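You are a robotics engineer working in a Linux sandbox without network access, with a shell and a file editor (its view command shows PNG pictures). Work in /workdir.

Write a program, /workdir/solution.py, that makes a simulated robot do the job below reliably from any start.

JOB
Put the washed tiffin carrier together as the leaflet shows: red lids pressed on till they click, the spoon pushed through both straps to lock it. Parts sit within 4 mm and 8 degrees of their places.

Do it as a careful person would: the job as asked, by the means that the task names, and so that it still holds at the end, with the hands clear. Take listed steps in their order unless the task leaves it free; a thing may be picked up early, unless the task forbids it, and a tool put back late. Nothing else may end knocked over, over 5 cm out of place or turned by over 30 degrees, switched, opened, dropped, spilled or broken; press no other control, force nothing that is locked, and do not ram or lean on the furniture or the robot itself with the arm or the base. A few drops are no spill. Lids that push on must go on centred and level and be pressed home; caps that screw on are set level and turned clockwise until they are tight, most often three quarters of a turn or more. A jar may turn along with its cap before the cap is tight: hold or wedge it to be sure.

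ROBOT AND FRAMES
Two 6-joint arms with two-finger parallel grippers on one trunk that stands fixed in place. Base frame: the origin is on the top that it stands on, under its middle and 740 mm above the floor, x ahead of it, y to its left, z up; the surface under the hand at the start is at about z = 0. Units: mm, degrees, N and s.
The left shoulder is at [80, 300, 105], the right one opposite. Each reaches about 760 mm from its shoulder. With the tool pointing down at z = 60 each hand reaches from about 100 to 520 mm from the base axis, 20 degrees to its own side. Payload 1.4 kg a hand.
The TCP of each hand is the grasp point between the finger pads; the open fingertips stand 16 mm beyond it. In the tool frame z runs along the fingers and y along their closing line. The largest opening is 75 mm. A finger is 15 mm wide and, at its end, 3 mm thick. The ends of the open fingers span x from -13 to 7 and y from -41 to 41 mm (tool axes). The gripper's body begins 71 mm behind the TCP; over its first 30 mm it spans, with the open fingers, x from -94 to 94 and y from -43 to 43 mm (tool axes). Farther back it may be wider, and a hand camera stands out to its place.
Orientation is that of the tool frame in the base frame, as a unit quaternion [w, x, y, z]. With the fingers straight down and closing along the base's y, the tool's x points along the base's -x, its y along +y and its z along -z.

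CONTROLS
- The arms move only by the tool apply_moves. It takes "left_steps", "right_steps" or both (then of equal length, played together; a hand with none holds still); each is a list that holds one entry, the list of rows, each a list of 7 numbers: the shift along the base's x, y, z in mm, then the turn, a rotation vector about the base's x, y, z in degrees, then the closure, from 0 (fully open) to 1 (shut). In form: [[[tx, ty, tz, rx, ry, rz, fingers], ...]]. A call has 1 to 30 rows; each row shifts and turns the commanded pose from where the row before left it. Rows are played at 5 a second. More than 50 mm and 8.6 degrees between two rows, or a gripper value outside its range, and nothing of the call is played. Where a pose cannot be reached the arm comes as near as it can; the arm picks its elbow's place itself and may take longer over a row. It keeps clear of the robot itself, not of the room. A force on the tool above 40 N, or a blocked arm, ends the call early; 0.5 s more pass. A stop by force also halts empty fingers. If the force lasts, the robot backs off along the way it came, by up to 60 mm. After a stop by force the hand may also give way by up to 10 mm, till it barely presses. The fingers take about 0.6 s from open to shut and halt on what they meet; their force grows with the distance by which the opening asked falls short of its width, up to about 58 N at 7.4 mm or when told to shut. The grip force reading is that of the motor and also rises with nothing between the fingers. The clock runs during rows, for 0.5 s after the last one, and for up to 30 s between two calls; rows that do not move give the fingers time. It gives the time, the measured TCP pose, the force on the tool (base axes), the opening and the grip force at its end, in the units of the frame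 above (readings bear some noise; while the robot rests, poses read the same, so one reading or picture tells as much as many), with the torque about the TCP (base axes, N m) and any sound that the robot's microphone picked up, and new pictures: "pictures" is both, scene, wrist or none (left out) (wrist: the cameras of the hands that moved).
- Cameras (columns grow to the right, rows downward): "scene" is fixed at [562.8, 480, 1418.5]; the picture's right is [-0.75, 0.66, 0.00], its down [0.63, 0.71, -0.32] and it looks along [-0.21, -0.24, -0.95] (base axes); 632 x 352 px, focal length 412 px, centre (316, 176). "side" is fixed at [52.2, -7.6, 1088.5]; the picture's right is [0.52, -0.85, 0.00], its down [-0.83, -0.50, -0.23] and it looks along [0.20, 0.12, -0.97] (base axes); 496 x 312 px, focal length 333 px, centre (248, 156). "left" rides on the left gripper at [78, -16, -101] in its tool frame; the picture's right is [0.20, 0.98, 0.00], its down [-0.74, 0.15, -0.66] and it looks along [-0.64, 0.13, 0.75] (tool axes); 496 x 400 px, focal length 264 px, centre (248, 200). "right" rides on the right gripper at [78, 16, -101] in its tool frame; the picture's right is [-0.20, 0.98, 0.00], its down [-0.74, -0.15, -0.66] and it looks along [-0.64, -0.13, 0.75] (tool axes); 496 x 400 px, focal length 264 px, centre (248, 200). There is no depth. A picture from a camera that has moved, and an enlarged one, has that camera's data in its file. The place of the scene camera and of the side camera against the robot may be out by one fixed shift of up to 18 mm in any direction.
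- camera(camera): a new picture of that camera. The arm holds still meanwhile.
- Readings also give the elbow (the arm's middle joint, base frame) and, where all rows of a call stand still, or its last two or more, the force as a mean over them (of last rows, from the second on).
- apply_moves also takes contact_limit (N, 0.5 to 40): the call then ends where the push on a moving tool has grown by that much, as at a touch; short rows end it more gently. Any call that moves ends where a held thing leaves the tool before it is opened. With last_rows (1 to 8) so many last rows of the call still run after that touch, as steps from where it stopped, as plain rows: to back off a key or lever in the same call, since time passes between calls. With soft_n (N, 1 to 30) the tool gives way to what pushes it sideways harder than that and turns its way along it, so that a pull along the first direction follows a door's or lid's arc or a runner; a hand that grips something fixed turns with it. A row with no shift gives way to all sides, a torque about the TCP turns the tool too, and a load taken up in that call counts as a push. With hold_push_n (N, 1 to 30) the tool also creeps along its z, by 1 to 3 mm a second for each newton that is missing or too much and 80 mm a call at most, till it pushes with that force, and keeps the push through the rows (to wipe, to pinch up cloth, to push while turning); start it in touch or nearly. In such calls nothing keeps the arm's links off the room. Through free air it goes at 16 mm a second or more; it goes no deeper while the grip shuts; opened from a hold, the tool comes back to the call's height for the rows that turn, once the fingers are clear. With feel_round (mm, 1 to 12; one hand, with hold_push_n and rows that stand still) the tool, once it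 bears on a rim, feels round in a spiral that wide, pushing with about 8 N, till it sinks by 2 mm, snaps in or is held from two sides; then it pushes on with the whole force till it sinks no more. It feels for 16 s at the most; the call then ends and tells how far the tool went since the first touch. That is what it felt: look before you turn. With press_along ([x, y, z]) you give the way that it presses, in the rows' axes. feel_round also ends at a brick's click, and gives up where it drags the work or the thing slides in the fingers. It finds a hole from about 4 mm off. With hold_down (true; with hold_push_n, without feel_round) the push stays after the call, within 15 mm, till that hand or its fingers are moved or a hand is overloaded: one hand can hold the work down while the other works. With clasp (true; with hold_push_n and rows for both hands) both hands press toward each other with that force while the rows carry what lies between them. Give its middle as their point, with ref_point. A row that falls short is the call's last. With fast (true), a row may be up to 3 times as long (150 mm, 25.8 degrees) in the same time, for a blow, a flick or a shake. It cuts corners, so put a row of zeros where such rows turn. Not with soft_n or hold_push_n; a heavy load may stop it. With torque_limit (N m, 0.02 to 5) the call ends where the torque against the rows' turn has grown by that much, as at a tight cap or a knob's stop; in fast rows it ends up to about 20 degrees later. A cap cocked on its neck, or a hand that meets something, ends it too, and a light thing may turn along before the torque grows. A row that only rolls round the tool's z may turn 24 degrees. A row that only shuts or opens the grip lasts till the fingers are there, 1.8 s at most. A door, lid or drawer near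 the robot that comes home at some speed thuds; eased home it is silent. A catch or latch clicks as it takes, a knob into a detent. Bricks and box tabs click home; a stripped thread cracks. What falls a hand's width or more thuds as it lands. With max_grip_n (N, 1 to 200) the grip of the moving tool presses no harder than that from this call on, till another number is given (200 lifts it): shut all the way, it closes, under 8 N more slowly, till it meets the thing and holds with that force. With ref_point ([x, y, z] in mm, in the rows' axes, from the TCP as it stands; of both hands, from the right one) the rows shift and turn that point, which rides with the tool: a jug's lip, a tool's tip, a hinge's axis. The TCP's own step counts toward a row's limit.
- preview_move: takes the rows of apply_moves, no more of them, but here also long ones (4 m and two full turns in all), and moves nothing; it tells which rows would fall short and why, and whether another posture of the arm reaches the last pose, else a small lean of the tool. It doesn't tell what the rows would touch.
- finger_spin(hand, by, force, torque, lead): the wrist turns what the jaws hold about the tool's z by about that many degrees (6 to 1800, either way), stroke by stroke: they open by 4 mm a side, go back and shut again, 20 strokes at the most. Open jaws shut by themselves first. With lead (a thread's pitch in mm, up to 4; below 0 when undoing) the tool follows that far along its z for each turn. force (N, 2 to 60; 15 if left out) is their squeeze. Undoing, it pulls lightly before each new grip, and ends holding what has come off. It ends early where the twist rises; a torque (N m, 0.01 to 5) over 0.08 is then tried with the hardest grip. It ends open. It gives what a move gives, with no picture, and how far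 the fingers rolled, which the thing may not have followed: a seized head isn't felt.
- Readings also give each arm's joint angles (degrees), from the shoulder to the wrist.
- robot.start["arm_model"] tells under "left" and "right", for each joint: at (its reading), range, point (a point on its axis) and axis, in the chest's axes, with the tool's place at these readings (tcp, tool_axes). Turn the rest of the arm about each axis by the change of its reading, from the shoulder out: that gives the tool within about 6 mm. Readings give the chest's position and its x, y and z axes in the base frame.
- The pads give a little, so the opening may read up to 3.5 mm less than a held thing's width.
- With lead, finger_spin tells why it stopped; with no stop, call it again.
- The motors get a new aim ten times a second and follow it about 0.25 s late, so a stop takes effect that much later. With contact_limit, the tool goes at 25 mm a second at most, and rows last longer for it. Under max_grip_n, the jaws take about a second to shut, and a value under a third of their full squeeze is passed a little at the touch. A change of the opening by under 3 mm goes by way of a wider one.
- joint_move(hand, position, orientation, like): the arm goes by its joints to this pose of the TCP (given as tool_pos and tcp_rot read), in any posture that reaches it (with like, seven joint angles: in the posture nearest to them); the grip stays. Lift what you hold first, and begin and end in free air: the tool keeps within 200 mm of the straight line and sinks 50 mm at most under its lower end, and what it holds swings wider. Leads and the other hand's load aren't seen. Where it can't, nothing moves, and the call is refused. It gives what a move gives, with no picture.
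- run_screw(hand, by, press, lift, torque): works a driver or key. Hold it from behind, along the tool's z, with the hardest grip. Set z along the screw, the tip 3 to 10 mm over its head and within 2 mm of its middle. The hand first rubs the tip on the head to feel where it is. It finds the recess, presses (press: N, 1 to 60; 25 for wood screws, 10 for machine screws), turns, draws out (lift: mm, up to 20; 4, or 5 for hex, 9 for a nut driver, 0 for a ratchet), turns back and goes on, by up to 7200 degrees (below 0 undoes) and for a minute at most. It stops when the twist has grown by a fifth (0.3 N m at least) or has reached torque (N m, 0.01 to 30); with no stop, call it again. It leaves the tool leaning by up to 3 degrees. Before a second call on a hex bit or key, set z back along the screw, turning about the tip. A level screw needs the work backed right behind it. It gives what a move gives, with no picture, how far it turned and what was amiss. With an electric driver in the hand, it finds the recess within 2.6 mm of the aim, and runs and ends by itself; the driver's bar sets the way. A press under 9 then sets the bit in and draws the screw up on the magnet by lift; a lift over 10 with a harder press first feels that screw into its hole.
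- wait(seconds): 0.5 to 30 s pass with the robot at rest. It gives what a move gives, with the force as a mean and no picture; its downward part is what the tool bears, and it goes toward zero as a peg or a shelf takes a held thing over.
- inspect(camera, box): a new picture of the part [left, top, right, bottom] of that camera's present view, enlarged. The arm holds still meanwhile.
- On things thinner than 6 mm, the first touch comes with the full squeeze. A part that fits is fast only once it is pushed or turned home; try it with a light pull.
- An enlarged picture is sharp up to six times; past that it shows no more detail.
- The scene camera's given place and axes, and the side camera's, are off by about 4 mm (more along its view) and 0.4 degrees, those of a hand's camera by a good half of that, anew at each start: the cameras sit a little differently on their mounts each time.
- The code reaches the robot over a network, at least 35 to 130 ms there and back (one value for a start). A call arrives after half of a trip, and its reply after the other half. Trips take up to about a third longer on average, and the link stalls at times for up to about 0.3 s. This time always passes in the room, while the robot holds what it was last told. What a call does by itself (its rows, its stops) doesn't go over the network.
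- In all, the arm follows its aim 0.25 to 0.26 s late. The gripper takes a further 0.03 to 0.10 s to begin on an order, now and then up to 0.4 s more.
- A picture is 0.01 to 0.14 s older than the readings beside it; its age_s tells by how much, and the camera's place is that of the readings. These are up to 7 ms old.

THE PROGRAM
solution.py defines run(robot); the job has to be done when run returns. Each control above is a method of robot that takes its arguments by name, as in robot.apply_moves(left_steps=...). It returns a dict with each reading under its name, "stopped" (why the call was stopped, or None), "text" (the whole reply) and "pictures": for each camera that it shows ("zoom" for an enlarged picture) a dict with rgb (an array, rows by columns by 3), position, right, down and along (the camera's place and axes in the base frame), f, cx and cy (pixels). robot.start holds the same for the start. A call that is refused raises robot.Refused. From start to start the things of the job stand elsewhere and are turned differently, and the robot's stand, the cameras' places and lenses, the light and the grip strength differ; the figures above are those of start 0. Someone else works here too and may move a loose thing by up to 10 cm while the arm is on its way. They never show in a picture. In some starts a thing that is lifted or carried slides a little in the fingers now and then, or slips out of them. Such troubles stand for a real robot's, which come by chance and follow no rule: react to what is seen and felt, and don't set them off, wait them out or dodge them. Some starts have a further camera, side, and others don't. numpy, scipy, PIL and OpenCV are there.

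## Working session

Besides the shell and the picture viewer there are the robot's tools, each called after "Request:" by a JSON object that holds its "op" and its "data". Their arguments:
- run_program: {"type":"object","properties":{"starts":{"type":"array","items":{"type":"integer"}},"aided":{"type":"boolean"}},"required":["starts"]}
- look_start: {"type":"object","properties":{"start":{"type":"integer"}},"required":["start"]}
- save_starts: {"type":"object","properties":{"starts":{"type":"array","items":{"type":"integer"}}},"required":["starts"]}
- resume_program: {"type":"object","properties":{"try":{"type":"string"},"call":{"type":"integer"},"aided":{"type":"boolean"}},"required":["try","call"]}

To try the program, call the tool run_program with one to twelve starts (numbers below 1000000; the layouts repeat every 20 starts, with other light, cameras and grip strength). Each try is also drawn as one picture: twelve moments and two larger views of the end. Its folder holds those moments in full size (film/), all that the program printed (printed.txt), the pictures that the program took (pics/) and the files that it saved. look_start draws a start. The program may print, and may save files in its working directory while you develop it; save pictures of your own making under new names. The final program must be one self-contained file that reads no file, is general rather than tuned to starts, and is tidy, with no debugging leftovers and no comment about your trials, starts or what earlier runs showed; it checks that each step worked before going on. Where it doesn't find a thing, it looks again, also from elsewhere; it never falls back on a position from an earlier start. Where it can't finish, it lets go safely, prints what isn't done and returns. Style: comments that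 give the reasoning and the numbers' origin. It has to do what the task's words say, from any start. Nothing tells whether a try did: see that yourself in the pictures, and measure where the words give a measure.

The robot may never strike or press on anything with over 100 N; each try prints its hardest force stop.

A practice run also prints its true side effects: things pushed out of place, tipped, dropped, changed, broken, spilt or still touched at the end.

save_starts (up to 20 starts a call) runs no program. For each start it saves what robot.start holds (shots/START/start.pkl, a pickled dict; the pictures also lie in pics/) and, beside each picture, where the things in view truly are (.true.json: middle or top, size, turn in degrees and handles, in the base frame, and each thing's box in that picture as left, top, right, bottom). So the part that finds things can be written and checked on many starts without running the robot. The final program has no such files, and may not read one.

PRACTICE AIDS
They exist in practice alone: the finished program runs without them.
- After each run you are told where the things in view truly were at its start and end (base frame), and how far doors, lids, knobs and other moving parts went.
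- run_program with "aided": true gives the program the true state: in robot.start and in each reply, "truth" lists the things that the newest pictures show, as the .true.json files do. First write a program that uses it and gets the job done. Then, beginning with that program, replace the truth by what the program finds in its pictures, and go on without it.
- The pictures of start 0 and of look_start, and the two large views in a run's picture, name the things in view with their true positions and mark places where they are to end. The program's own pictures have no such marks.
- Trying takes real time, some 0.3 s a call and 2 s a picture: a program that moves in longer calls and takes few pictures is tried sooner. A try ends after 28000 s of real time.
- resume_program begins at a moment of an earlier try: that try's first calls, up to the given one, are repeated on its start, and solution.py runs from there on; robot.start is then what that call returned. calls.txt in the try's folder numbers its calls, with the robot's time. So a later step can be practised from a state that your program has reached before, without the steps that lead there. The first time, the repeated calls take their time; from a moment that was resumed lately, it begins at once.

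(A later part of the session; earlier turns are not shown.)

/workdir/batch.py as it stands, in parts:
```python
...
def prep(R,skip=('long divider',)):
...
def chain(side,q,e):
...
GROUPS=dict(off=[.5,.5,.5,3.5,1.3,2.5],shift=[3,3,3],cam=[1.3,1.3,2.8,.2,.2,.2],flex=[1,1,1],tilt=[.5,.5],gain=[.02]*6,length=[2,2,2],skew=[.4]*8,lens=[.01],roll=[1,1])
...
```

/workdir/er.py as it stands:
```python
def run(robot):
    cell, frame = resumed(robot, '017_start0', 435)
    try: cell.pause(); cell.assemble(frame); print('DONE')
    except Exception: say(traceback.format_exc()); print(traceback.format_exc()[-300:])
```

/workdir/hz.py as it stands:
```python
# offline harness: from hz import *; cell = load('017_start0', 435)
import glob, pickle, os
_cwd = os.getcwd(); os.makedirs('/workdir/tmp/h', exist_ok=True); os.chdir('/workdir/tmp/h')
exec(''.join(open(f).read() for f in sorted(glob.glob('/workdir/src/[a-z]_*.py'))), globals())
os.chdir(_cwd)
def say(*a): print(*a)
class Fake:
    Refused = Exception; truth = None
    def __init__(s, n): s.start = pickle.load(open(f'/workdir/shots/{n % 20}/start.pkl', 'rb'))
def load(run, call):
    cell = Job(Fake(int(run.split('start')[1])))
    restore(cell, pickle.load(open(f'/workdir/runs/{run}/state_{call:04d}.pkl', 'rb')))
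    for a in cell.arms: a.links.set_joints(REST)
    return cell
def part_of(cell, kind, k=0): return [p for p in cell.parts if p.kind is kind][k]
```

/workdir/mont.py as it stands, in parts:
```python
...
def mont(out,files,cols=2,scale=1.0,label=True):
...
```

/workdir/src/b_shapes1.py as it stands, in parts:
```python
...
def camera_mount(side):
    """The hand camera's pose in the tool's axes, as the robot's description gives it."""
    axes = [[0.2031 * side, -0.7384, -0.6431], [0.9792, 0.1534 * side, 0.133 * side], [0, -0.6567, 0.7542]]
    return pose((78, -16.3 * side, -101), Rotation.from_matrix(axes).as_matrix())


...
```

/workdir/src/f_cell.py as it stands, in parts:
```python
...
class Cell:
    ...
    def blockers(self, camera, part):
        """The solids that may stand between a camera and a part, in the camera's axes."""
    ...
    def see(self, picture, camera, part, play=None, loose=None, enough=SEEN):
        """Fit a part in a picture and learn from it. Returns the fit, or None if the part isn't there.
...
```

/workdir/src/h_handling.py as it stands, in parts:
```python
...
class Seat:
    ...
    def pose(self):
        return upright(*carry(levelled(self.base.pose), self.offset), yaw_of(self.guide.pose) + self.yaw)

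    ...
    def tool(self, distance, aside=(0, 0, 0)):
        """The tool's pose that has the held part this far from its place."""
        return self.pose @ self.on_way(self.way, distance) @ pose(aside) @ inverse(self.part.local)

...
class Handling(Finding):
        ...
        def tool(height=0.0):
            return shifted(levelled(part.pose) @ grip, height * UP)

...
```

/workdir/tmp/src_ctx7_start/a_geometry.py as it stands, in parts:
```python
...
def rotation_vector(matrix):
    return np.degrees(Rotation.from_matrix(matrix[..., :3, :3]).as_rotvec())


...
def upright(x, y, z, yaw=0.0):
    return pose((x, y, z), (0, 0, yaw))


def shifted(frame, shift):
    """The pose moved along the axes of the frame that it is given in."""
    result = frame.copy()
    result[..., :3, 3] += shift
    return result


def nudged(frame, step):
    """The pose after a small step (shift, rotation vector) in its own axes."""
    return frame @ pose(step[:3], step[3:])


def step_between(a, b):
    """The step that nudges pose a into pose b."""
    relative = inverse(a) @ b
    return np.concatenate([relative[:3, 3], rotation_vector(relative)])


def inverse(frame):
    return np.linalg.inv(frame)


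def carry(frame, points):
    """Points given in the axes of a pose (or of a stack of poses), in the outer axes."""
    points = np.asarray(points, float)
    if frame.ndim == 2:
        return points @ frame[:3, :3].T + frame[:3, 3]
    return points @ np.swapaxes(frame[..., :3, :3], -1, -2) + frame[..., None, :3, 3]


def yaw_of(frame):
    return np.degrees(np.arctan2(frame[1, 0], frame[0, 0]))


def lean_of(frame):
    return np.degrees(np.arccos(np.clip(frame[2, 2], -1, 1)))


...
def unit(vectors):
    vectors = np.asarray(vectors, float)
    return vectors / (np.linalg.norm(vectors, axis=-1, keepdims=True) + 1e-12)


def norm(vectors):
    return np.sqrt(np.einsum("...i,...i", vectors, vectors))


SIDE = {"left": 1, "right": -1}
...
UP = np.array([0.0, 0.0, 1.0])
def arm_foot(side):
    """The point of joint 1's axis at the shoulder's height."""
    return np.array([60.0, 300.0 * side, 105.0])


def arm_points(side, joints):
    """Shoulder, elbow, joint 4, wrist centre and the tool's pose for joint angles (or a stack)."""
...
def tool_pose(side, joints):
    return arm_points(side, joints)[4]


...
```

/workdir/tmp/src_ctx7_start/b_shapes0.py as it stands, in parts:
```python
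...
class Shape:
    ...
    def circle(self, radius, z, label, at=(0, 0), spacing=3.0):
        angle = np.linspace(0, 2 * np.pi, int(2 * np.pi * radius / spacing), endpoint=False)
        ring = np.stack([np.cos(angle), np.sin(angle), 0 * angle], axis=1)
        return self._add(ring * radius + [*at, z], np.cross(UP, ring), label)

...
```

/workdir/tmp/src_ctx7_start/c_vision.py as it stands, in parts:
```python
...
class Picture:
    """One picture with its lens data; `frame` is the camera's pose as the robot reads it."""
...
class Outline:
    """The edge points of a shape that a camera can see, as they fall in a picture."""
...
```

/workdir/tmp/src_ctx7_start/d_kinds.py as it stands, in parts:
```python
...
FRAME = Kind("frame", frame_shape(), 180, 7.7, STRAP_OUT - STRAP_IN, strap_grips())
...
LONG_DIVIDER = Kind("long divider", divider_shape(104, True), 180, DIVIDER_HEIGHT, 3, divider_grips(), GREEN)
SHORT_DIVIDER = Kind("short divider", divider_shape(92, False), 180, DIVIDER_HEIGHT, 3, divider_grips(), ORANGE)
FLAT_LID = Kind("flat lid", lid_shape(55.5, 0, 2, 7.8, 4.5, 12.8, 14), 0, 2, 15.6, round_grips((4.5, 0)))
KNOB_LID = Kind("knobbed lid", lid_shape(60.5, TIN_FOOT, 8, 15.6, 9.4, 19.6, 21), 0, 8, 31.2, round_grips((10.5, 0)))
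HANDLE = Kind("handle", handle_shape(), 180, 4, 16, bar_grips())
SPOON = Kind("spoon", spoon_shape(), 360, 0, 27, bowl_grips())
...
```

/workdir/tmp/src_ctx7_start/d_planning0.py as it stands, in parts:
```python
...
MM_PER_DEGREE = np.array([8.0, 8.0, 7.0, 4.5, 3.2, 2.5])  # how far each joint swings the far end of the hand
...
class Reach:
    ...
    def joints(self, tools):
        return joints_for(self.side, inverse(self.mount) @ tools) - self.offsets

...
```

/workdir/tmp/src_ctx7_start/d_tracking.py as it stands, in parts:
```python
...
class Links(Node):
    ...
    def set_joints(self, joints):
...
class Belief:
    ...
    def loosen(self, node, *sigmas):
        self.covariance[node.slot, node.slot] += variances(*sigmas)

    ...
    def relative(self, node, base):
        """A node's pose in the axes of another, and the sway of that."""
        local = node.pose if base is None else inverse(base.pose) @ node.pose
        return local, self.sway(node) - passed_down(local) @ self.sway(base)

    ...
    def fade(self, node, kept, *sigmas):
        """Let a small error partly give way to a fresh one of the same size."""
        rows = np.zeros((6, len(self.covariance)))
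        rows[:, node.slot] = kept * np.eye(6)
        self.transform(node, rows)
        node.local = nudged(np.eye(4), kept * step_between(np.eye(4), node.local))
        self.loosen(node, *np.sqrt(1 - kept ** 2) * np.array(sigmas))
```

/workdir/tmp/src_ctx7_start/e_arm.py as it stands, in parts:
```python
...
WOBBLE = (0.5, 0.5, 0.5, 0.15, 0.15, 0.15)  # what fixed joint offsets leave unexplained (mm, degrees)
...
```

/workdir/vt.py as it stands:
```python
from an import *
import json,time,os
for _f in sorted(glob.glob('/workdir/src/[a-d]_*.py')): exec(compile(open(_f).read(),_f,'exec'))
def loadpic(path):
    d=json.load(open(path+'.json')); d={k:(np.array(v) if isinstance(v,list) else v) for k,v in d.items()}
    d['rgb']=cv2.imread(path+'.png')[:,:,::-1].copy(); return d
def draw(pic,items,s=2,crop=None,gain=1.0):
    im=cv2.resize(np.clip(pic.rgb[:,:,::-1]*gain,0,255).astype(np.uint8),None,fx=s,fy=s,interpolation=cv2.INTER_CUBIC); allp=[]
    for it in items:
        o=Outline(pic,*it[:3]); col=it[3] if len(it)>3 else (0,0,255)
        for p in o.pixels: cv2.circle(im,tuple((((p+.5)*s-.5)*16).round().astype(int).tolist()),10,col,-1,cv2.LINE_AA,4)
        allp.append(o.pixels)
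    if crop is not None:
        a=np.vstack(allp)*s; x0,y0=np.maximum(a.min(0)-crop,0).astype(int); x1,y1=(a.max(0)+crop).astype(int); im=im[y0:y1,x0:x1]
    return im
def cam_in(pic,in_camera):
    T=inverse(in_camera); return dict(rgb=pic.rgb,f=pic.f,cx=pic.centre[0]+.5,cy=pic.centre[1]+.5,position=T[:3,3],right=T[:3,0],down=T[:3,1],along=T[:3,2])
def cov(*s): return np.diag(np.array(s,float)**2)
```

View /workdir/tmp/a.png

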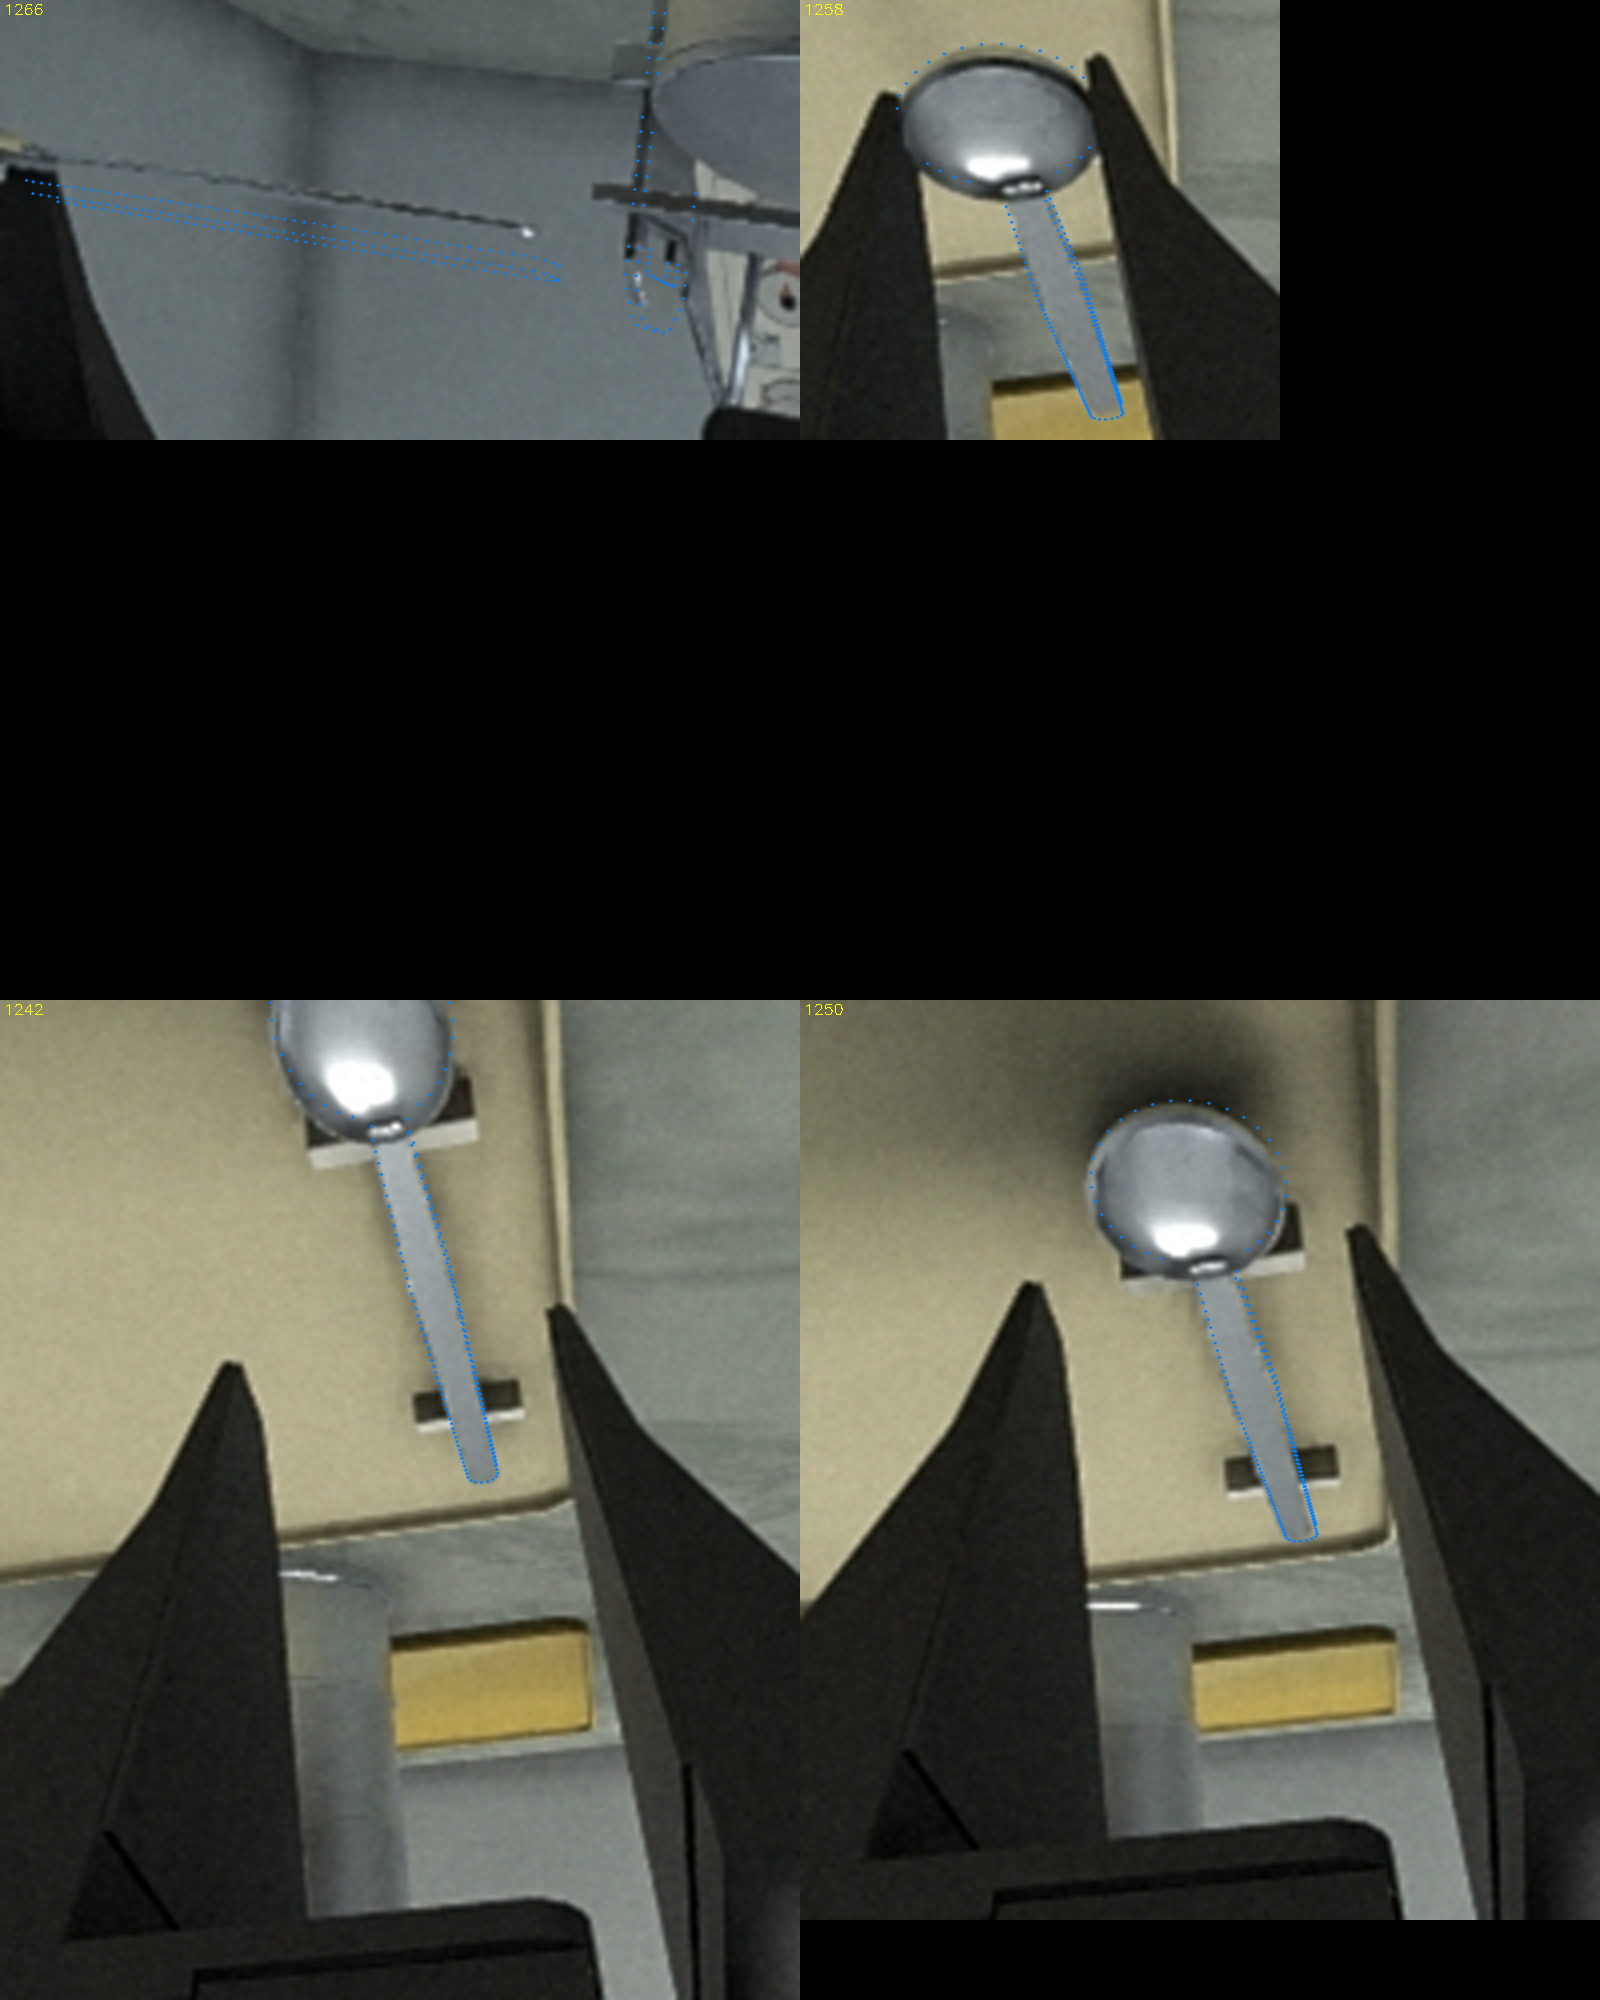

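```bash
cd /workdir && python3 - <<'EOF'
import json,glob
for f in glob.glob('shots/0/pics/*scene.true.json'):
    d=json.load(open(f)); 
    for x in (d if isinstance(d,list) else d.get('things',d)):
        if any(k in x['name'] for k in ('spoon','handle','flat','knob','long')): print(x)
EOF
cat >> hz.py <<'EOF'
def sees(run):
    f = open(f'/workdir/runs/{run}/sees.pkl', 'rb'); R = []
    while True:
        try: R.append(pickle.load(f))
        except EOFError: return R
def goto(cell, run, n, R={}):
    """set the arms as at picture n; returns picture, arm"""
    R[run] = R.get(run) or sees(run); r = next(r for r in R[run] if r['n'] == n)
    files = [p for p in sorted(glob.glob(f'/workdir/runs/{run}/pics/*.png'), key=lambda p: int(os.path.basename(p).split('_')[0])) if not os.path.basename(p).startswith('000')]
    for a in cell.arms:
        moved = norm((r['joints'][a.name] - a.joints) * MM_PER_DEGREE)
        if moved > 1.5: cell.belief.fade(a.tool, np.exp(-(moved + 20) / 300), *WOBBLE)
        a.links.set_joints(r['joints'][a.name])
    p = Picture(dict(rgb=cv2.imread(files[r['pic'] - 1])[..., ::-1], f=r['f'], cx=r['centre'][0] + .5, cy=r['centre'][1] + .5, position=(0, 0, 0), right=(1, 0, 0), down=(0, 1, 0), along=(0, 0, 1))); p.n = n
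    return p, next(a for a in cell.arms if a.name == r['cam'])
def draw(cell, p, arm, parts, box=None, s=4, g=1.0):
    x0, y0, x1, y1 = box or (0, 0, p.width, p.height)
    im = cv2.resize(p.rgb[y0:y1, x0:x1, ::-1], None, fx=s, fy=s, interpolation=cv2.INTER_CUBIC); im = (255 * (im / 255.) ** g).astype(np.uint8)
    for k, part in enumerate(parts):
        for q in Outline(p, part.shape, cell.belief.relative(part, arm.camera)[0], cell.blockers(arm.camera, part)).pixels:
            cv2.circle(im, tuple((((q + .5 - (x0, y0)) * s - .5) * 16).round().astype(int).tolist()), 14, [(0, 255, 0), (255, 128, 0), (0, 0, 255), (255, 0, 255), (0, 255, 255)][k % 5], -1, cv2.LINE_AA, 4)
    return im
def show(ims, c=2):
    from mont import mont
    if os.path.exists('/workdir/tmp/a.png'): os.remove('/workdir/tmp/a.png')
    mont('/workdir/tmp/a.png', ims, min(c, len(ims)))
EOF
sed -i 's/    for a in cell.arms: a.links.set_joints(REST)/    if not keep:\n        for a in cell.arms: a.links.set_joints(REST)/; s/def load(run, call):/def load(run, call, keep=False):/' hz.py
cat > tmp/t2.py <<'EOF'
from hz import *
os.chdir('/workdir/tmp/h')
run='020_start0'; cell=load(run,1256,True); fr,ha,li,sp=(part_of(cell,k) for k in (FRAME,HANDLE,KNOB_LID,SPOON))
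ims=[]
for n in (1261,1265,1266):
    p,arm=goto(cell,run,n); print(n,arm.name,arm.joints.round())
    cell.belief.loosen(arm.tool,2,2,2,.6,.6,.6)
    for part in (ha,li,fr): cell.see(p,arm.camera,part)
    print(step_between(np.eye(4),arm.tool.local))
    if n==1266: ims.append(draw(cell,p,arm,(fr,ha,sp,li),(0,0,350,170),4.5))
    if n==1265: ims.append(draw(cell,p,arm,(fr,ha,sp,li),(210,125,320,305),5,.7))
show(ims,1)
EOF
python3 tmp/t2.py
```

```text
{'name': 'long divider', 'centre': [495.0, -180.0, 18.0], 'size': [104.0, 3.0, 28.0], 'yaw': -90.0, 'tilt': 0, 'foot_top_z': [4.0, 32.0], 'box': [197, 149, 216, 172]}
{'name': 'flat inner lid', 'centre': [468.0, -25.0, 11.0], 'size': [111.0, 111.0, 14.0], 'yaw': -90.0, 'tilt': 0, 'foot_top_z': [4.0, 18.0], 'box': [224, 173, 255, 202]}
{'name': 'black-knobbed lid', 'centre': [450.0, 490.0, 15.0], 'size': [121.0, 121.0, 21.0], 'yaw': -90.0, 'tilt': 0, 'foot_top_z': [4.0, 25.0], 'box': [322, 276, 358, 315]}
{'name': 'carrying handle', 'centre': [340.0, -287.0, 32.0], 'size': [151.0, 32.0, 56.0], 'yaw': 0.0, 'tilt': 0, 'foot_top_z': [4.0, 60.0], 'box': [204, 102, 241, 132]}
{'name': 'locking spoon', 'centre': [235.0, -90.0, 14.0], 'size': [201.0, 27.0, 6.0], 'yaw': -90.0, 'tilt': 0, 'foot_top_z': [11.0, 17.0], 'box': [259, 115, 295, 153]}
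1261 right [ 27.  -7.  94.  76.  42. -68.]
  see 1261 handle: OK 0.69/3/278 [-2.  -2.8  0.6 -0.4 -0.4 -0.5] sd [2.4 3.4 3.5]
  see 1261 knobbed lid: OK 0.65/1/166 [-0.7 -0.3  0.  -0.   0.2  0. ] sd [1.3 1.6 0.6]
  see 1261 frame: OK 0.87/5/364 [-0.4  1.4 -0.1  0.3  0.   0.2] sd [1.5 0.8 0.4]
[-2.01  0.17  0.95 -0.27  0.41 -0.27]
1265 right [ 24.   6.  85.  75.  64. -61.]
  see 1265 handle: OK 0.84/2/202 [ 0.9 -2.3 -2.4  0.   0.4 -0.7] sd [2.2 3.6 3.6]
  see 1265 knobbed lid: NO 0.39/3/47 [-1.6  1.7  0.3  0.2 -0.   0. ] sd [1.4 1.6 0.5]
  see 1265 frame: OK 0.67/3/283 [0.1 2.  0.2 0.4 0.  0.2] sd [2.2 1.5 0.5]
[-0.39 -0.43 -0.14  0.03 -0.14 -0.81]
1266 left [ 29. -48. 126.  50.  98.   3.]
  see 1266 handle: OK 0.78/9/360 [-0.2  0.3 -3.9  0.1 -1.7 -0.2] sd [2.6 2.3 2.5]
  see 1266 knobbed lid: OK 0.80/4/192 [ 1.6  0.4  0.4  0.  -0.2 -0.1] sd [1.3 0.9 0.4]
  see 1266 frame: OK 0.69/2/181 [-0.8 -0.2 -0.  -0.   0.2 -0.4] sd [0.7 1.3 0.3]
[-1.08  0.6  -3.2   0.02 -0.42 -1.43]
```

View /workdir/tmp/a.png

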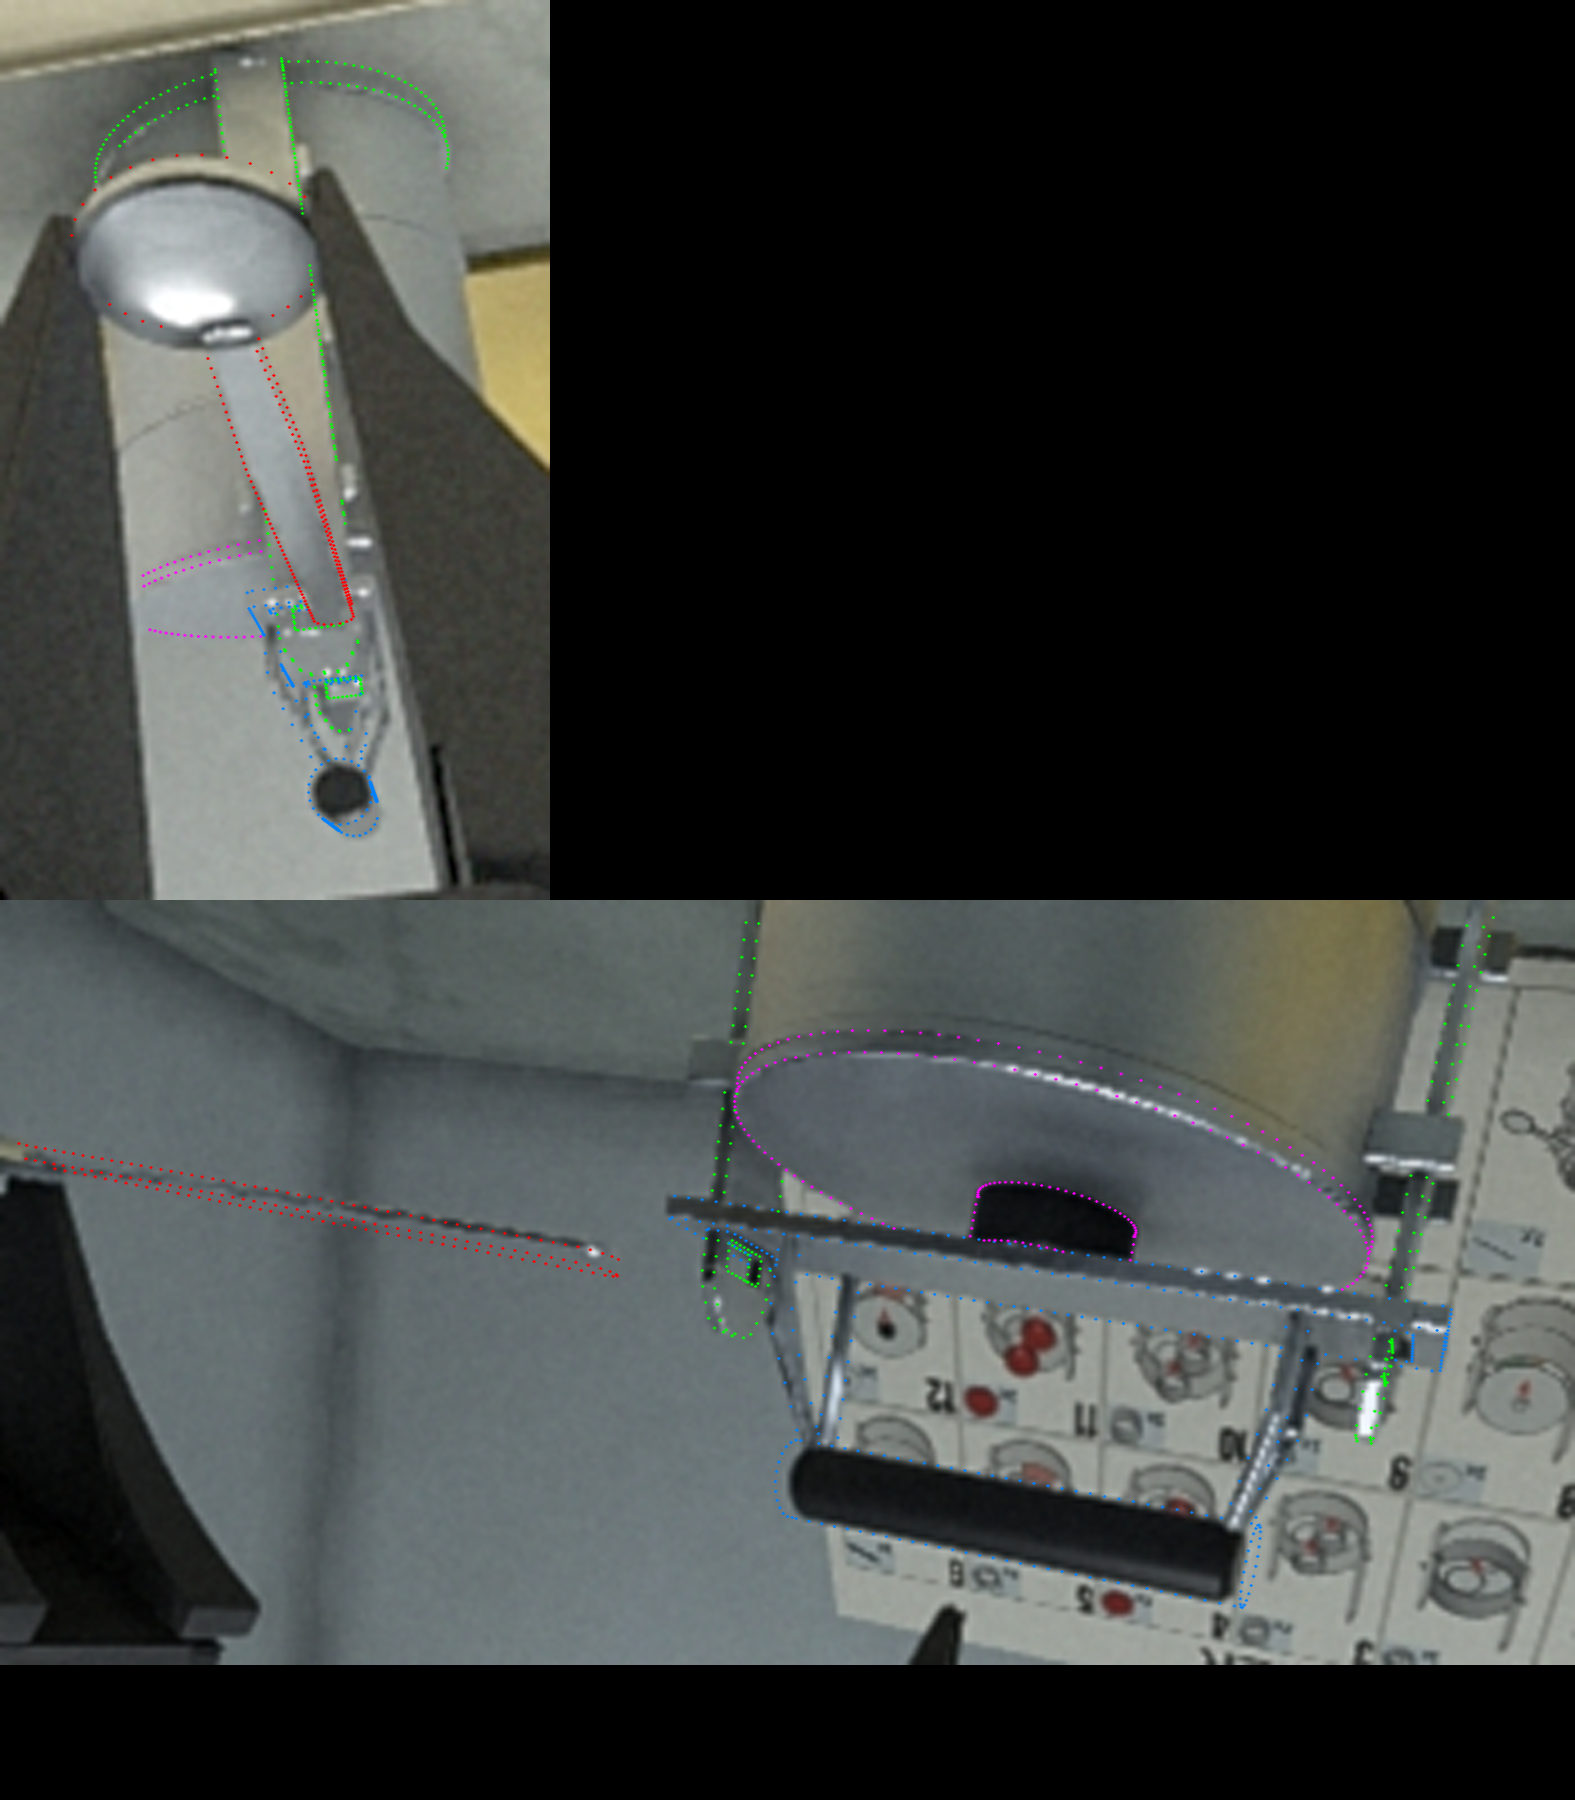

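```bash
cd /workdir && cat batch.py
```

```text
from vt import *
import sys
def load(run):
    f=open(f'/workdir/runs/{run}/sees.pkl','rb'); R=[]
    while True:
        try: R.append(pickle.load(f))
        except EOFError: return R
FLOOR=variances(0.15,0.15,0.15,0.06,0.06,0.06)
def prep(R,skip=('long divider',)):
    O=[]
    for r in R:
        if r['found'] is None or r['matched'].mean()<.66 or r['kind'] in skip or r['cam'] not in SIDE: continue
        P=np.linalg.inv(r['doubt']+FLOOR); I=r['info']; b=(I+P)@step_between(r['guess'],r['found'])
        w,V=np.linalg.eigh(I); ok=w>1e-3; z=V[:,ok]@((V[:,ok].T@b)/w[ok])
        S=np.sqrt(1/(1/w[ok]+.1**2))[:,None]*V[:,ok].T
        O.append(dict(r,z=z,S=S))
    return O
hq=np.array([0,25,72.7,82.5,89.5,.7])
def chain(side,q,e):
    "e: 7x6 small errors before each joint and at the tool"
    T=pose(arm_foot(side))@pose(e[0,:3],e[0,3:])@pose(turn=(0,0,-side*q[0]))@pose((20,0,0))
    T=T@pose(e[1,:3],e[1,3:])@pose(turn=(0,q[1],0))@pose((0,0,UPPER_ARM))
    T=T@pose(e[2,:3],e[2,3:])@pose(turn=(0,q[2]-ELBOW_STRAIGHT,0))@pose((0,0,FOREARM))
    T=T@pose(e[3,:3],e[3,3:])@pose(turn=(0,q[3]+ELBOW_STRAIGHT,0))@pose((0,0,WRIST_LINK))
    T=T@pose(e[4,:3],e[4,3:])@pose(turn=(-side*(q[4]-90),0,0))
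    T=T@pose(e[5,:3],e[5,3:])@pose(turn=(0,0,-side*q[5]))@pose(TCP_FROM_WRIST)
    return T
GROUPS=dict(off=[.5,.5,.5,3.5,1.3,2.5],shift=[3,3,3],cam=[1.3,1.3,2.8,.2,.2,.2],flex=[1,1,1],tilt=[.5,.5],gain=[.02]*6,length=[2,2,2],skew=[.4]*8,lens=[.01],roll=[1,1])
def fit(O,use,scale=False,verbose=True):
    parts=sorted({o['part'] for o in O}); kinds=sorted({o['kind'] for o in O}); P0={o['part']:o['pose'] for o in O}
    P0={k:upright(v[0,3],v[1,3],0 if v[2,3]<2 else 4,yaw_of(v)) for k,v in P0.items()}
    sl={};n=0
    for g in use: sl[g]=slice(n,n+len(GROUPS[g])); n+=len(GROUPS[g])
    sig=np.concatenate([np.tile(np.concatenate([GROUPS[g] for g in use]),2),np.tile([10,10,5],len(parts)),[.01 if scale else 1e-7]*len(kinds)])
    def model(o,a,p,s):
        g={k:(a[sl[k]] if k in sl else np.zeros(len(v))) for k,v in GROUPS.items()}
        side=SIDE[o['cam']]; q=o['joints'][o['cam']]; dq=g['off']+g['gain']*(q-hq)
        if 'flex' in sl or 'roll' in sl:
            sh,el,kn,wr,T=arm_points(side,q); out_=unit((wr-arm_foot(side))*[1,1,0]); m=carry(T,(-44,0,-110))
            dq[1:4]+=g['flex']*np.array([(m-sh)@out_+.8*(el-sh)@out_,(m-el)@out_,(m-kn)@out_])/np.array([400,250,120])
            dq[4:]+=g['roll']*np.array([(m-wr)@np.cross(UP,out_)/60,T[2,1]])
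        e=np.zeros((7,6)); e[0,3:5]=g['tilt']; e[2:5,2]=g['length']; e[1,3],e[2,3],e[2,5],e[3,3],e[3,5],e[4,5],e[5,4]=g['skew'][:7]
        T=shifted(chain(side,q+dq,e),g['shift']+tool_pose(side,hq)[:3,3]-tool_pose(side,hq+g['off'])[:3,3])
        X=inverse(nudged(T@camera_mount(side),g['cam']))@P0[o['part']]@upright(p[0],p[1],0,p[2])
        c=carry(X,(0,0,15)); X=shifted(X,s*c+g['lens']*c*UP)
        return step_between(o['guess'],X)-o['z']
    x=np.zeros(len(sig)); J=None
    for it in range(12):
        v=x*sig; H=np.eye(len(x)); b=-x.copy(); D=[]; cost=x@x; Js=[]
        for i,o in enumerate(O):
            k=2*n+3*parts.index(o['part']); idx=np.r_[np.arange(n)+(n if o['cam']=='right' else 0),k,k+1,k+2,2*n+3*len(parts)+kinds.index(o['kind'])]
            f=lambda u: model(o,u[:n],u[n:n+3],u[-1]); d=f(v[idx])
            j=np.stack([(f(v[idx]+.01*sig[idx]*np.eye(len(idx))[m])-d)/.01 for m in range(len(idx))],1) if it in (0,3) else J[i]; Js.append(j)
            e=o['S']@d; A=o['S']@j; c=e@e; w=1/(1+c/20) if it>1 else 1; cost+=20*np.log(1+c/20)
            H[np.ix_(idx,idx)]+=w*A.T@A; b[idx]-=w*A.T@e; D.append((o,e,d))
        J=Js; x+=np.linalg.solve(H,b)
    chi=np.array([(e**2).sum() for _,e,_ in D]); v=x*sig
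    print(use[3:],'scale',scale,'cost',round(cost),'median chi2',np.median(chi).round(1),'mean',chi.mean().round(1))
    if verbose:
        for a in (v[:n],v[n:2*n]): print('   ',*[f'{g}{a[sl[g]]*(100 if g in ("gain","lens") else 1)}' for g in use])
        if scale: print('    scale%',dict(zip(kinds,(v[-len(kinds):]*100).round(2).tolist())))
    return D,v
if __name__=='__main__':
    q=np.array([10,20,70,60,80,30.]); print(np.abs(chain(1,q,np.zeros((7,6)))-tool_pose(1,q)).max(),np.abs(chain(-1,q,np.zeros((7,6)))-tool_pose(-1,q)).max())
    O=prep(load(sys.argv[1])); print(len(O)); B=['off','shift','cam']
    for use in ([],['tilt'],['gain'],['length'],['skew'],['lens'],['flex','roll']): D,v=fit(O,B+use,True)
```

```bash
cd /workdir && cat > batch2.py <<'EOF'
from batch import *
import batch
def episodes(O):
    last={}; E=[]
    for o in O:
        k=(o['part']); p=o['pose']
        if k not in last or norm(last[k][1][:3,3]-p[:3,3])>5: last[k]=(len(E),p); E.append([])
        last[k]=(last[k][0],p); E[last[k][0]].append(o)
    out=[]
    for i,e in enumerate(E):
        # held parts: camera-relative pose constant
        e=[o for o in e if not (norm(o['found'][:3,3])<150 and o['kind'] in ('pot','red lid','flat lid','knobbed lid','handle') and o['pose'][2,3]>5) and not (o['kind'].endswith('tin') and norm(o['found'][:3,3])<175)]
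        if len(e)>=2 or (e and e[0]['pose'][2,3]<5 and lean_of(e[0]['pose'])<.5):
            out+=[dict(o,part=i) for o in e]
    return out
G=dict(GROUPS,play=[.5]*5)
def fit2(O,use,verbose=True):
    parts=sorted({o['part'] for o in O}); P0={o['part']:o['pose'] for o in O}
    low={k:v[2,3]<5.5 and True for k,v in P0.items()}
    kind={o['part']:o['kind'] for o in O}
    P0={k:upright(v[0,3],v[1,3],(0 if v[2,3]<2 else 4) if low[k] else v[2,3],yaw_of(v)) for k,v in P0.items()}
    sl={};n=0
    for g in use: sl[g]=slice(n,n+len(G[g])); n+=len(G[g])
    sig=np.concatenate([np.tile(np.concatenate([G[g] for g in use]),2)]+[[10,10,.1,.05,.05,5] if low[k] else [10,10,2,.6,.6,5] for k in parts])
    def model(o,a,p):
        g={k:(a[sl[k]] if k in sl else np.zeros(len(v))) for k,v in G.items()}
        side=SIDE[o['cam']]; q=o['joints'][o['cam']]; dq=g['off']+g['gain']*(q-hq)
        sh,el,kn,wr,T=arm_points(side,q); out_=unit((wr-arm_foot(side))*[1,1,0]); m=carry(T,(-44,0,-110))
        tq=np.r_[np.array([(m-sh)@out_+.8*(el-sh)@out_,(m-el)@out_,(m-kn)@out_])/np.array([400,250,120]),(m-wr)@np.cross(UP,out_)/60,T[2,1]]
        dq[1:]+=np.r_[g['flex'],g['roll']]*tq+g['play']*np.tanh(tq*8)
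        e=np.zeros((7,6)); e[0,3:5]=g['tilt']; e[2:5,2]=g['length']; e[1,3],e[2,3],e[2,5],e[3,3],e[3,5],e[4,5],e[5,4]=g['skew'][:7]
        T=shifted(chain(side,q+dq,e),g['shift']+tool_pose(side,hq)[:3,3]-tool_pose(side,hq+g['off'])[:3,3])
        X=inverse(nudged(T@camera_mount(side),g['cam']))@nudged(P0[o['part']],p)
        c=carry(X,(0,0,15)); X=shifted(X,g['lens']*c*UP)
        return step_between(o['guess'],X)-o['z']
    x=np.zeros(len(sig)); J=None
    for it in range(10):
        v=x*sig; H=np.eye(len(x)); b=-x.copy(); D=[]; cost=x@x; Js=[]
        for i,o in enumerate(O):
            k=2*n+6*parts.index(o['part']); idx=np.r_[np.arange(n)+(n if o['cam']=='right' else 0),k:k+6]
            f=lambda u: model(o,u[:n],u[n:]); d=f(v[idx])
            j=np.stack([(f(v[idx]+.01*sig[idx]*np.eye(len(idx))[m])-d)/.01 for m in range(len(idx))],1) if it in (0,3) else J[i]; Js.append(j)
            e=o['S']@d; A=o['S']@j; c=e@e; w=1/(1+c/20) if it>1 else 1; cost+=20*np.log(1+c/20)
            H[np.ix_(idx,idx)]+=w*A.T@A; b[idx]-=w*A.T@e; D.append((o,e,d))
        J=Js; x+=np.linalg.solve(H,b)
    chi=np.array([(e**2).sum() for _,e,_ in D]); v=x*sig
    print(use[4:],'cost',round(cost),'median chi2',np.median(chi).round(1),'mean',chi.mean().round(1))
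    for a in (v[:n],v[n:2*n]) if verbose else (): print('   ',*[f'{g}{a[sl[g]]*(100 if g in ("gain","lens") else 1)}' for g in use])
    return D,v
if __name__=='__main__':
    np.set_printoptions(precision=1,suppress=True,linewidth=220)
    R=[r for r in load('017_start0') if r['n']<=435]+[r for r in load('020_start0') if r['n']<=1265]
    O=episodes(prep([r for r in R if r['ok']],('long divider','short divider','spoon'))); print(len(O)); B=['off','shift','cam','tilt']
    for use in ([],['gain'],['length'],['skew'],['lens'],['flex','roll'],['play']): D,v=fit2(O,B+use)
EOF
time python3 batch2.py
```

```text
293
[] cost 4800 median chi2 15.0 mean 48.2
    off[-0.2  0.4 -0.3 -5.7 -0.5  1.1] shift[ 0.1  1.  -4.7] cam[ 0.4 -1.1 -1.2 -0.  -0.2 -0.2] tilt[ 0.2 -0.6]
    off[-0.3  0.8 -0.1  1.9  0.9 -2.6] shift[-0.9 -0.7 -2.6] cam[-1.5 -1.8 -4.2  0.1 -0.2 -0.1] tilt[-0.1 -0.6]
['gain'] cost 4372 median chi2 13.5 mean 41.9
    off[-0.4  0.3 -0.3 -5.4 -0.5  1. ] shift[-0.2  1.5 -4.9] cam[ 0.3 -1.8 -0.5 -0.1 -0.1 -0.1] tilt[ 0.  -0.8] gain[ 0.2  0.8  0.1 -0.3 -0.6 -0.1]
    off[-0.6  0.4 -1.2  3.   0.9 -2.8] shift[-0.4 -2.  -0.4] cam[-1.7 -1.4 -3.6  0.2 -0.1 -0. ] tilt[-0.3 -0.4] gain[ 0.8  0.9  0.9  0.   0.4 -0.2]
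['length'] cost 4725 median chi2 15.3 mean 46.4
    off[-0.4  0.4 -0.2 -5.7 -0.5  1. ] shift[-0.3  1.4 -4.5] cam[ 0.5 -1.1 -1.1  0.  -0.2 -0.2] tilt[ 0.2 -0.7] length[-0.6  0.4  0. ]
    off[-0.4  0.8 -0.4  2.   0.9 -2.9] shift[-1.7 -1.4 -4.7] cam[-2.4 -2.5 -3.4  0.2 -0.1  0.1] tilt[-0.1 -0.6] length[ 1.3  1.  -2.3]
['skew'] cost 4553 median chi2 14.7 mean 45.5
    off[-0.2  0.5 -0.3 -5.8 -0.4  1. ] shift[ 0.4  0.9 -5.1] cam[ 0.3 -1.3 -1.2 -0.  -0.2 -0.2] tilt[ 0.1 -0.7] skew[ 0.2 -0.1  0.1 -0.1 -0.   0.   0.1  0. ]
    off[-0.1  0.7 -0.3  2.4  1.1 -2.7] shift[-1.7 -1.4 -2. ] cam[-1.5 -1.7 -3.9  0.1 -0.1 -0. ] tilt[-0.1 -0.6] skew[ 0.4 -0.2 -0.  -0.4  0.1  0.4 -0.5  0. ]
['lens'] cost 4778 median chi2 15.2 mean 48.0
    off[-0.2  0.4 -0.3 -5.8 -0.5  1.1] shift[ 0.1  1.  -4.8] cam[ 0.4 -1.1 -0.3 -0.  -0.1 -0.1] tilt[ 0.2 -0.6] lens[0.5]
    off[-0.3  0.8  0.   1.8  0.9 -2.7] shift[-0.8 -0.9 -2.5] cam[-1.5 -2.1 -5.2  0.1 -0.2 -0.1] tilt[-0.  -0.6] lens[-0.5]
['flex', 'roll'] cost 4452 median chi2 14.2 mean 45.0
    off[-0.1 -0.1 -0.2 -5.6 -0.5  1.1] shift[ 0.1  0.7 -2.3] cam[ 0.3 -1.8 -0.5 -0.  -0.1 -0.1] tilt[ 0.  -0.7] flex[0.3 0.1 0. ] roll[-0.4 -1.6]
    off[-0.3  0.7 -0.9  1.7  0.9 -2.7] shift[ 1.4 -1.3  2.3] cam[-1.3 -3.3 -3.  -0.1 -0.1 -0.1] tilt[-0.  -0.5] flex[0.1 0.7 0.4] roll[ 0.4 -1.7]
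['play'] cost 4656 median chi2 14.4 mean 47.8
    off[-0.1 -0.5 -0.2 -5.8 -0.5  1. ] shift[-0.5  1.2 -0.1] cam[ 0.3 -1.2 -1.2  0.  -0.2 -0.2] tilt[ 0.2 -0.6] play[ 0.9 -0.2  0.1 -0.  -0.2]
    off[-0.3  0.8  0.1  1.3  0.9 -2.5] shift[ 0.  -1.1 -0.9] cam[-1.5 -3.3 -3.7 -0.  -0.2 -0.1] tilt[-0.1 -0.5] play[-0.1  0.1  0.3  0.1 -0.5]
real	1m36.757s
user	1m36.940s
sys	0m0.079s
```

```bash
cd /workdir && cat > tmp/t3.py <<'EOF'
from hz import *
for run,calls in (('017_start0',(85,435)),('020_start0',(535,736,856,1136,1256))):
  for c in calls:
    cell=load(run,c,True)
    for a in cell.arms:
        sd=np.sqrt(np.diag(cell.belief.covariance))
        print(c,a.name[0],a.links.errors.round(1),'cam',step_between(camera_mount(a.side),a.camera.local).round(1),'sd',sd[a.links.slot][:6].round(2))
    fr=part_of(cell,FRAME); print('   frame',fr.place,rotation_vector(fr.pose@upright(0,0,0,-yaw_of(fr.pose))))
EOF
python3 tmp/t3.py
```

```text
85 l [-0.2  0.2  0.2 -5.9 -0.7  0.9  0.7 -0.7 -1.4 -0.2 -0.6] cam [ 0.  -1.2 -0.7 -0.1 -0.   0. ] sd [0.3  0.28 0.41 0.4  0.1  0.26]
85 r [-0.2 -0.2  0.2  2.2  0.7 -2.6  0.2  0.5  0.1 -0.3 -0.4] cam [-0.7  0.1 -4.6  0.1 -0.2 -0.1] sd [0.27 0.3  0.5  0.48 0.1  0.25]
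   frame [351.67 150.21   0.13] [-0.02 -0.06  0.  ]
435 l [-0.   0.7 -0.  -6.  -0.7  1.4  0.4 -0.6 -0.3  0.1 -1. ] cam [ 0.1 -0.9 -0.7  0.  -0.1  0. ] sd [0.25 0.12 0.14 0.12 0.05 0.16]
435 r [-0.2 -0.2  0.3  2.1  0.7 -2.5 -0.7  0.1  0.5 -0.3 -0.4] cam [-0.7  0.1 -4.6  0.1 -0.2 -0.2] sd [0.27 0.3  0.5  0.48 0.1  0.25]
   frame [351.86 148.59   0.21] [ 0.02 -0.05 -0.  ]
535 l [ 0.   0.7 -0.  -6.  -0.7  1.3  0.7 -0.2 -0.5  0.1 -1. ] cam [ 0.1 -0.9 -0.7  0.  -0.   0. ] sd [0.24 0.11 0.13 0.11 0.05 0.15]
535 r [-0.2 -0.1  0.8  1.7  0.7 -2.5 -0.9  0.4  0.3 -0.2 -0.6] cam [-0.7  0.1 -4.7  0.1 -0.1 -0.1] sd [0.25 0.25 0.41 0.39 0.09 0.21]
   frame [351.25 149.75   0.25] [ 0.02 -0.01 -0.  ]
736 l [ 0.   0.6  0.  -6.  -0.7  1.3  0.2 -0.  -0.5  0.1 -0.9] cam [ 0.2 -0.9 -0.8  0.  -0.1  0. ] sd [0.22 0.1  0.12 0.11 0.04 0.14]
736 r [-0.3  0.3 -0.4  2.4  0.8 -2.6 -1.4 -0.7  0.2 -0.4 -0.3] cam [-0.8 -0.1 -4.7 -0.  -0.1 -0.1] sd [0.22 0.19 0.24 0.24 0.06 0.17]
   frame [350.61 150.63   0.32] [0.02 0.   0.  ]
856 l [ 0.   0.6 -0.1 -5.9 -0.7  1.2  0.3 -0.1 -0.8  0.1 -0.9] cam [ 0.1 -0.9 -0.9  0.  -0.1 -0. ] sd [0.22 0.09 0.11 0.1  0.04 0.14]
856 r [-0.3  0.3 -0.4  2.3  0.8 -2.6 -1.3 -1.1  0.1 -0.4 -0.3] cam [-0.8 -0.2 -4.7 -0.  -0.1 -0.1] sd [0.22 0.19 0.23 0.24 0.06 0.16]
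   frame [351.3  150.61   0.24] [0.03 0.03 0.  ]
1136 l [-0.1  0.6 -0.1 -5.9 -0.7  1.2 -0.2  1.4 -0.6  0.2 -0.9] cam [ 0.1 -0.9 -0.8  0.  -0.1 -0. ] sd [0.21 0.08 0.1  0.09 0.04 0.13]
1136 r [-0.3  0.6 -0.2  2.1  0.8 -2.6 -1.4 -0.2 -1.1 -0.1 -0.5] cam [-0.8 -0.  -4.6  0.1 -0.1 -0.1] sd [0.21 0.14 0.18 0.19 0.06 0.15]
   frame [350.52 151.71   0.2 ] [0.06 0.04 0.  ]
1256 l [-0.1  0.7 -0.2 -5.9 -0.6  1.2 -0.3  1.6 -1.   0.1 -0.9] cam [ 0.1 -0.9 -0.8  0.  -0.1 -0. ] sd [0.21 0.07 0.1  0.08 0.04 0.13]
1256 r [-0.3  0.5 -0.1  2.1  0.8 -2.7 -1.6 -0.  -1.3 -0.1 -0.4] cam [-0.6 -0.  -4.7  0.1 -0.1 -0.1] sd [0.21 0.12 0.17 0.17 0.06 0.15]
   frame [349.97 151.38   0.14] [0.04 0.07 0.  ]
```

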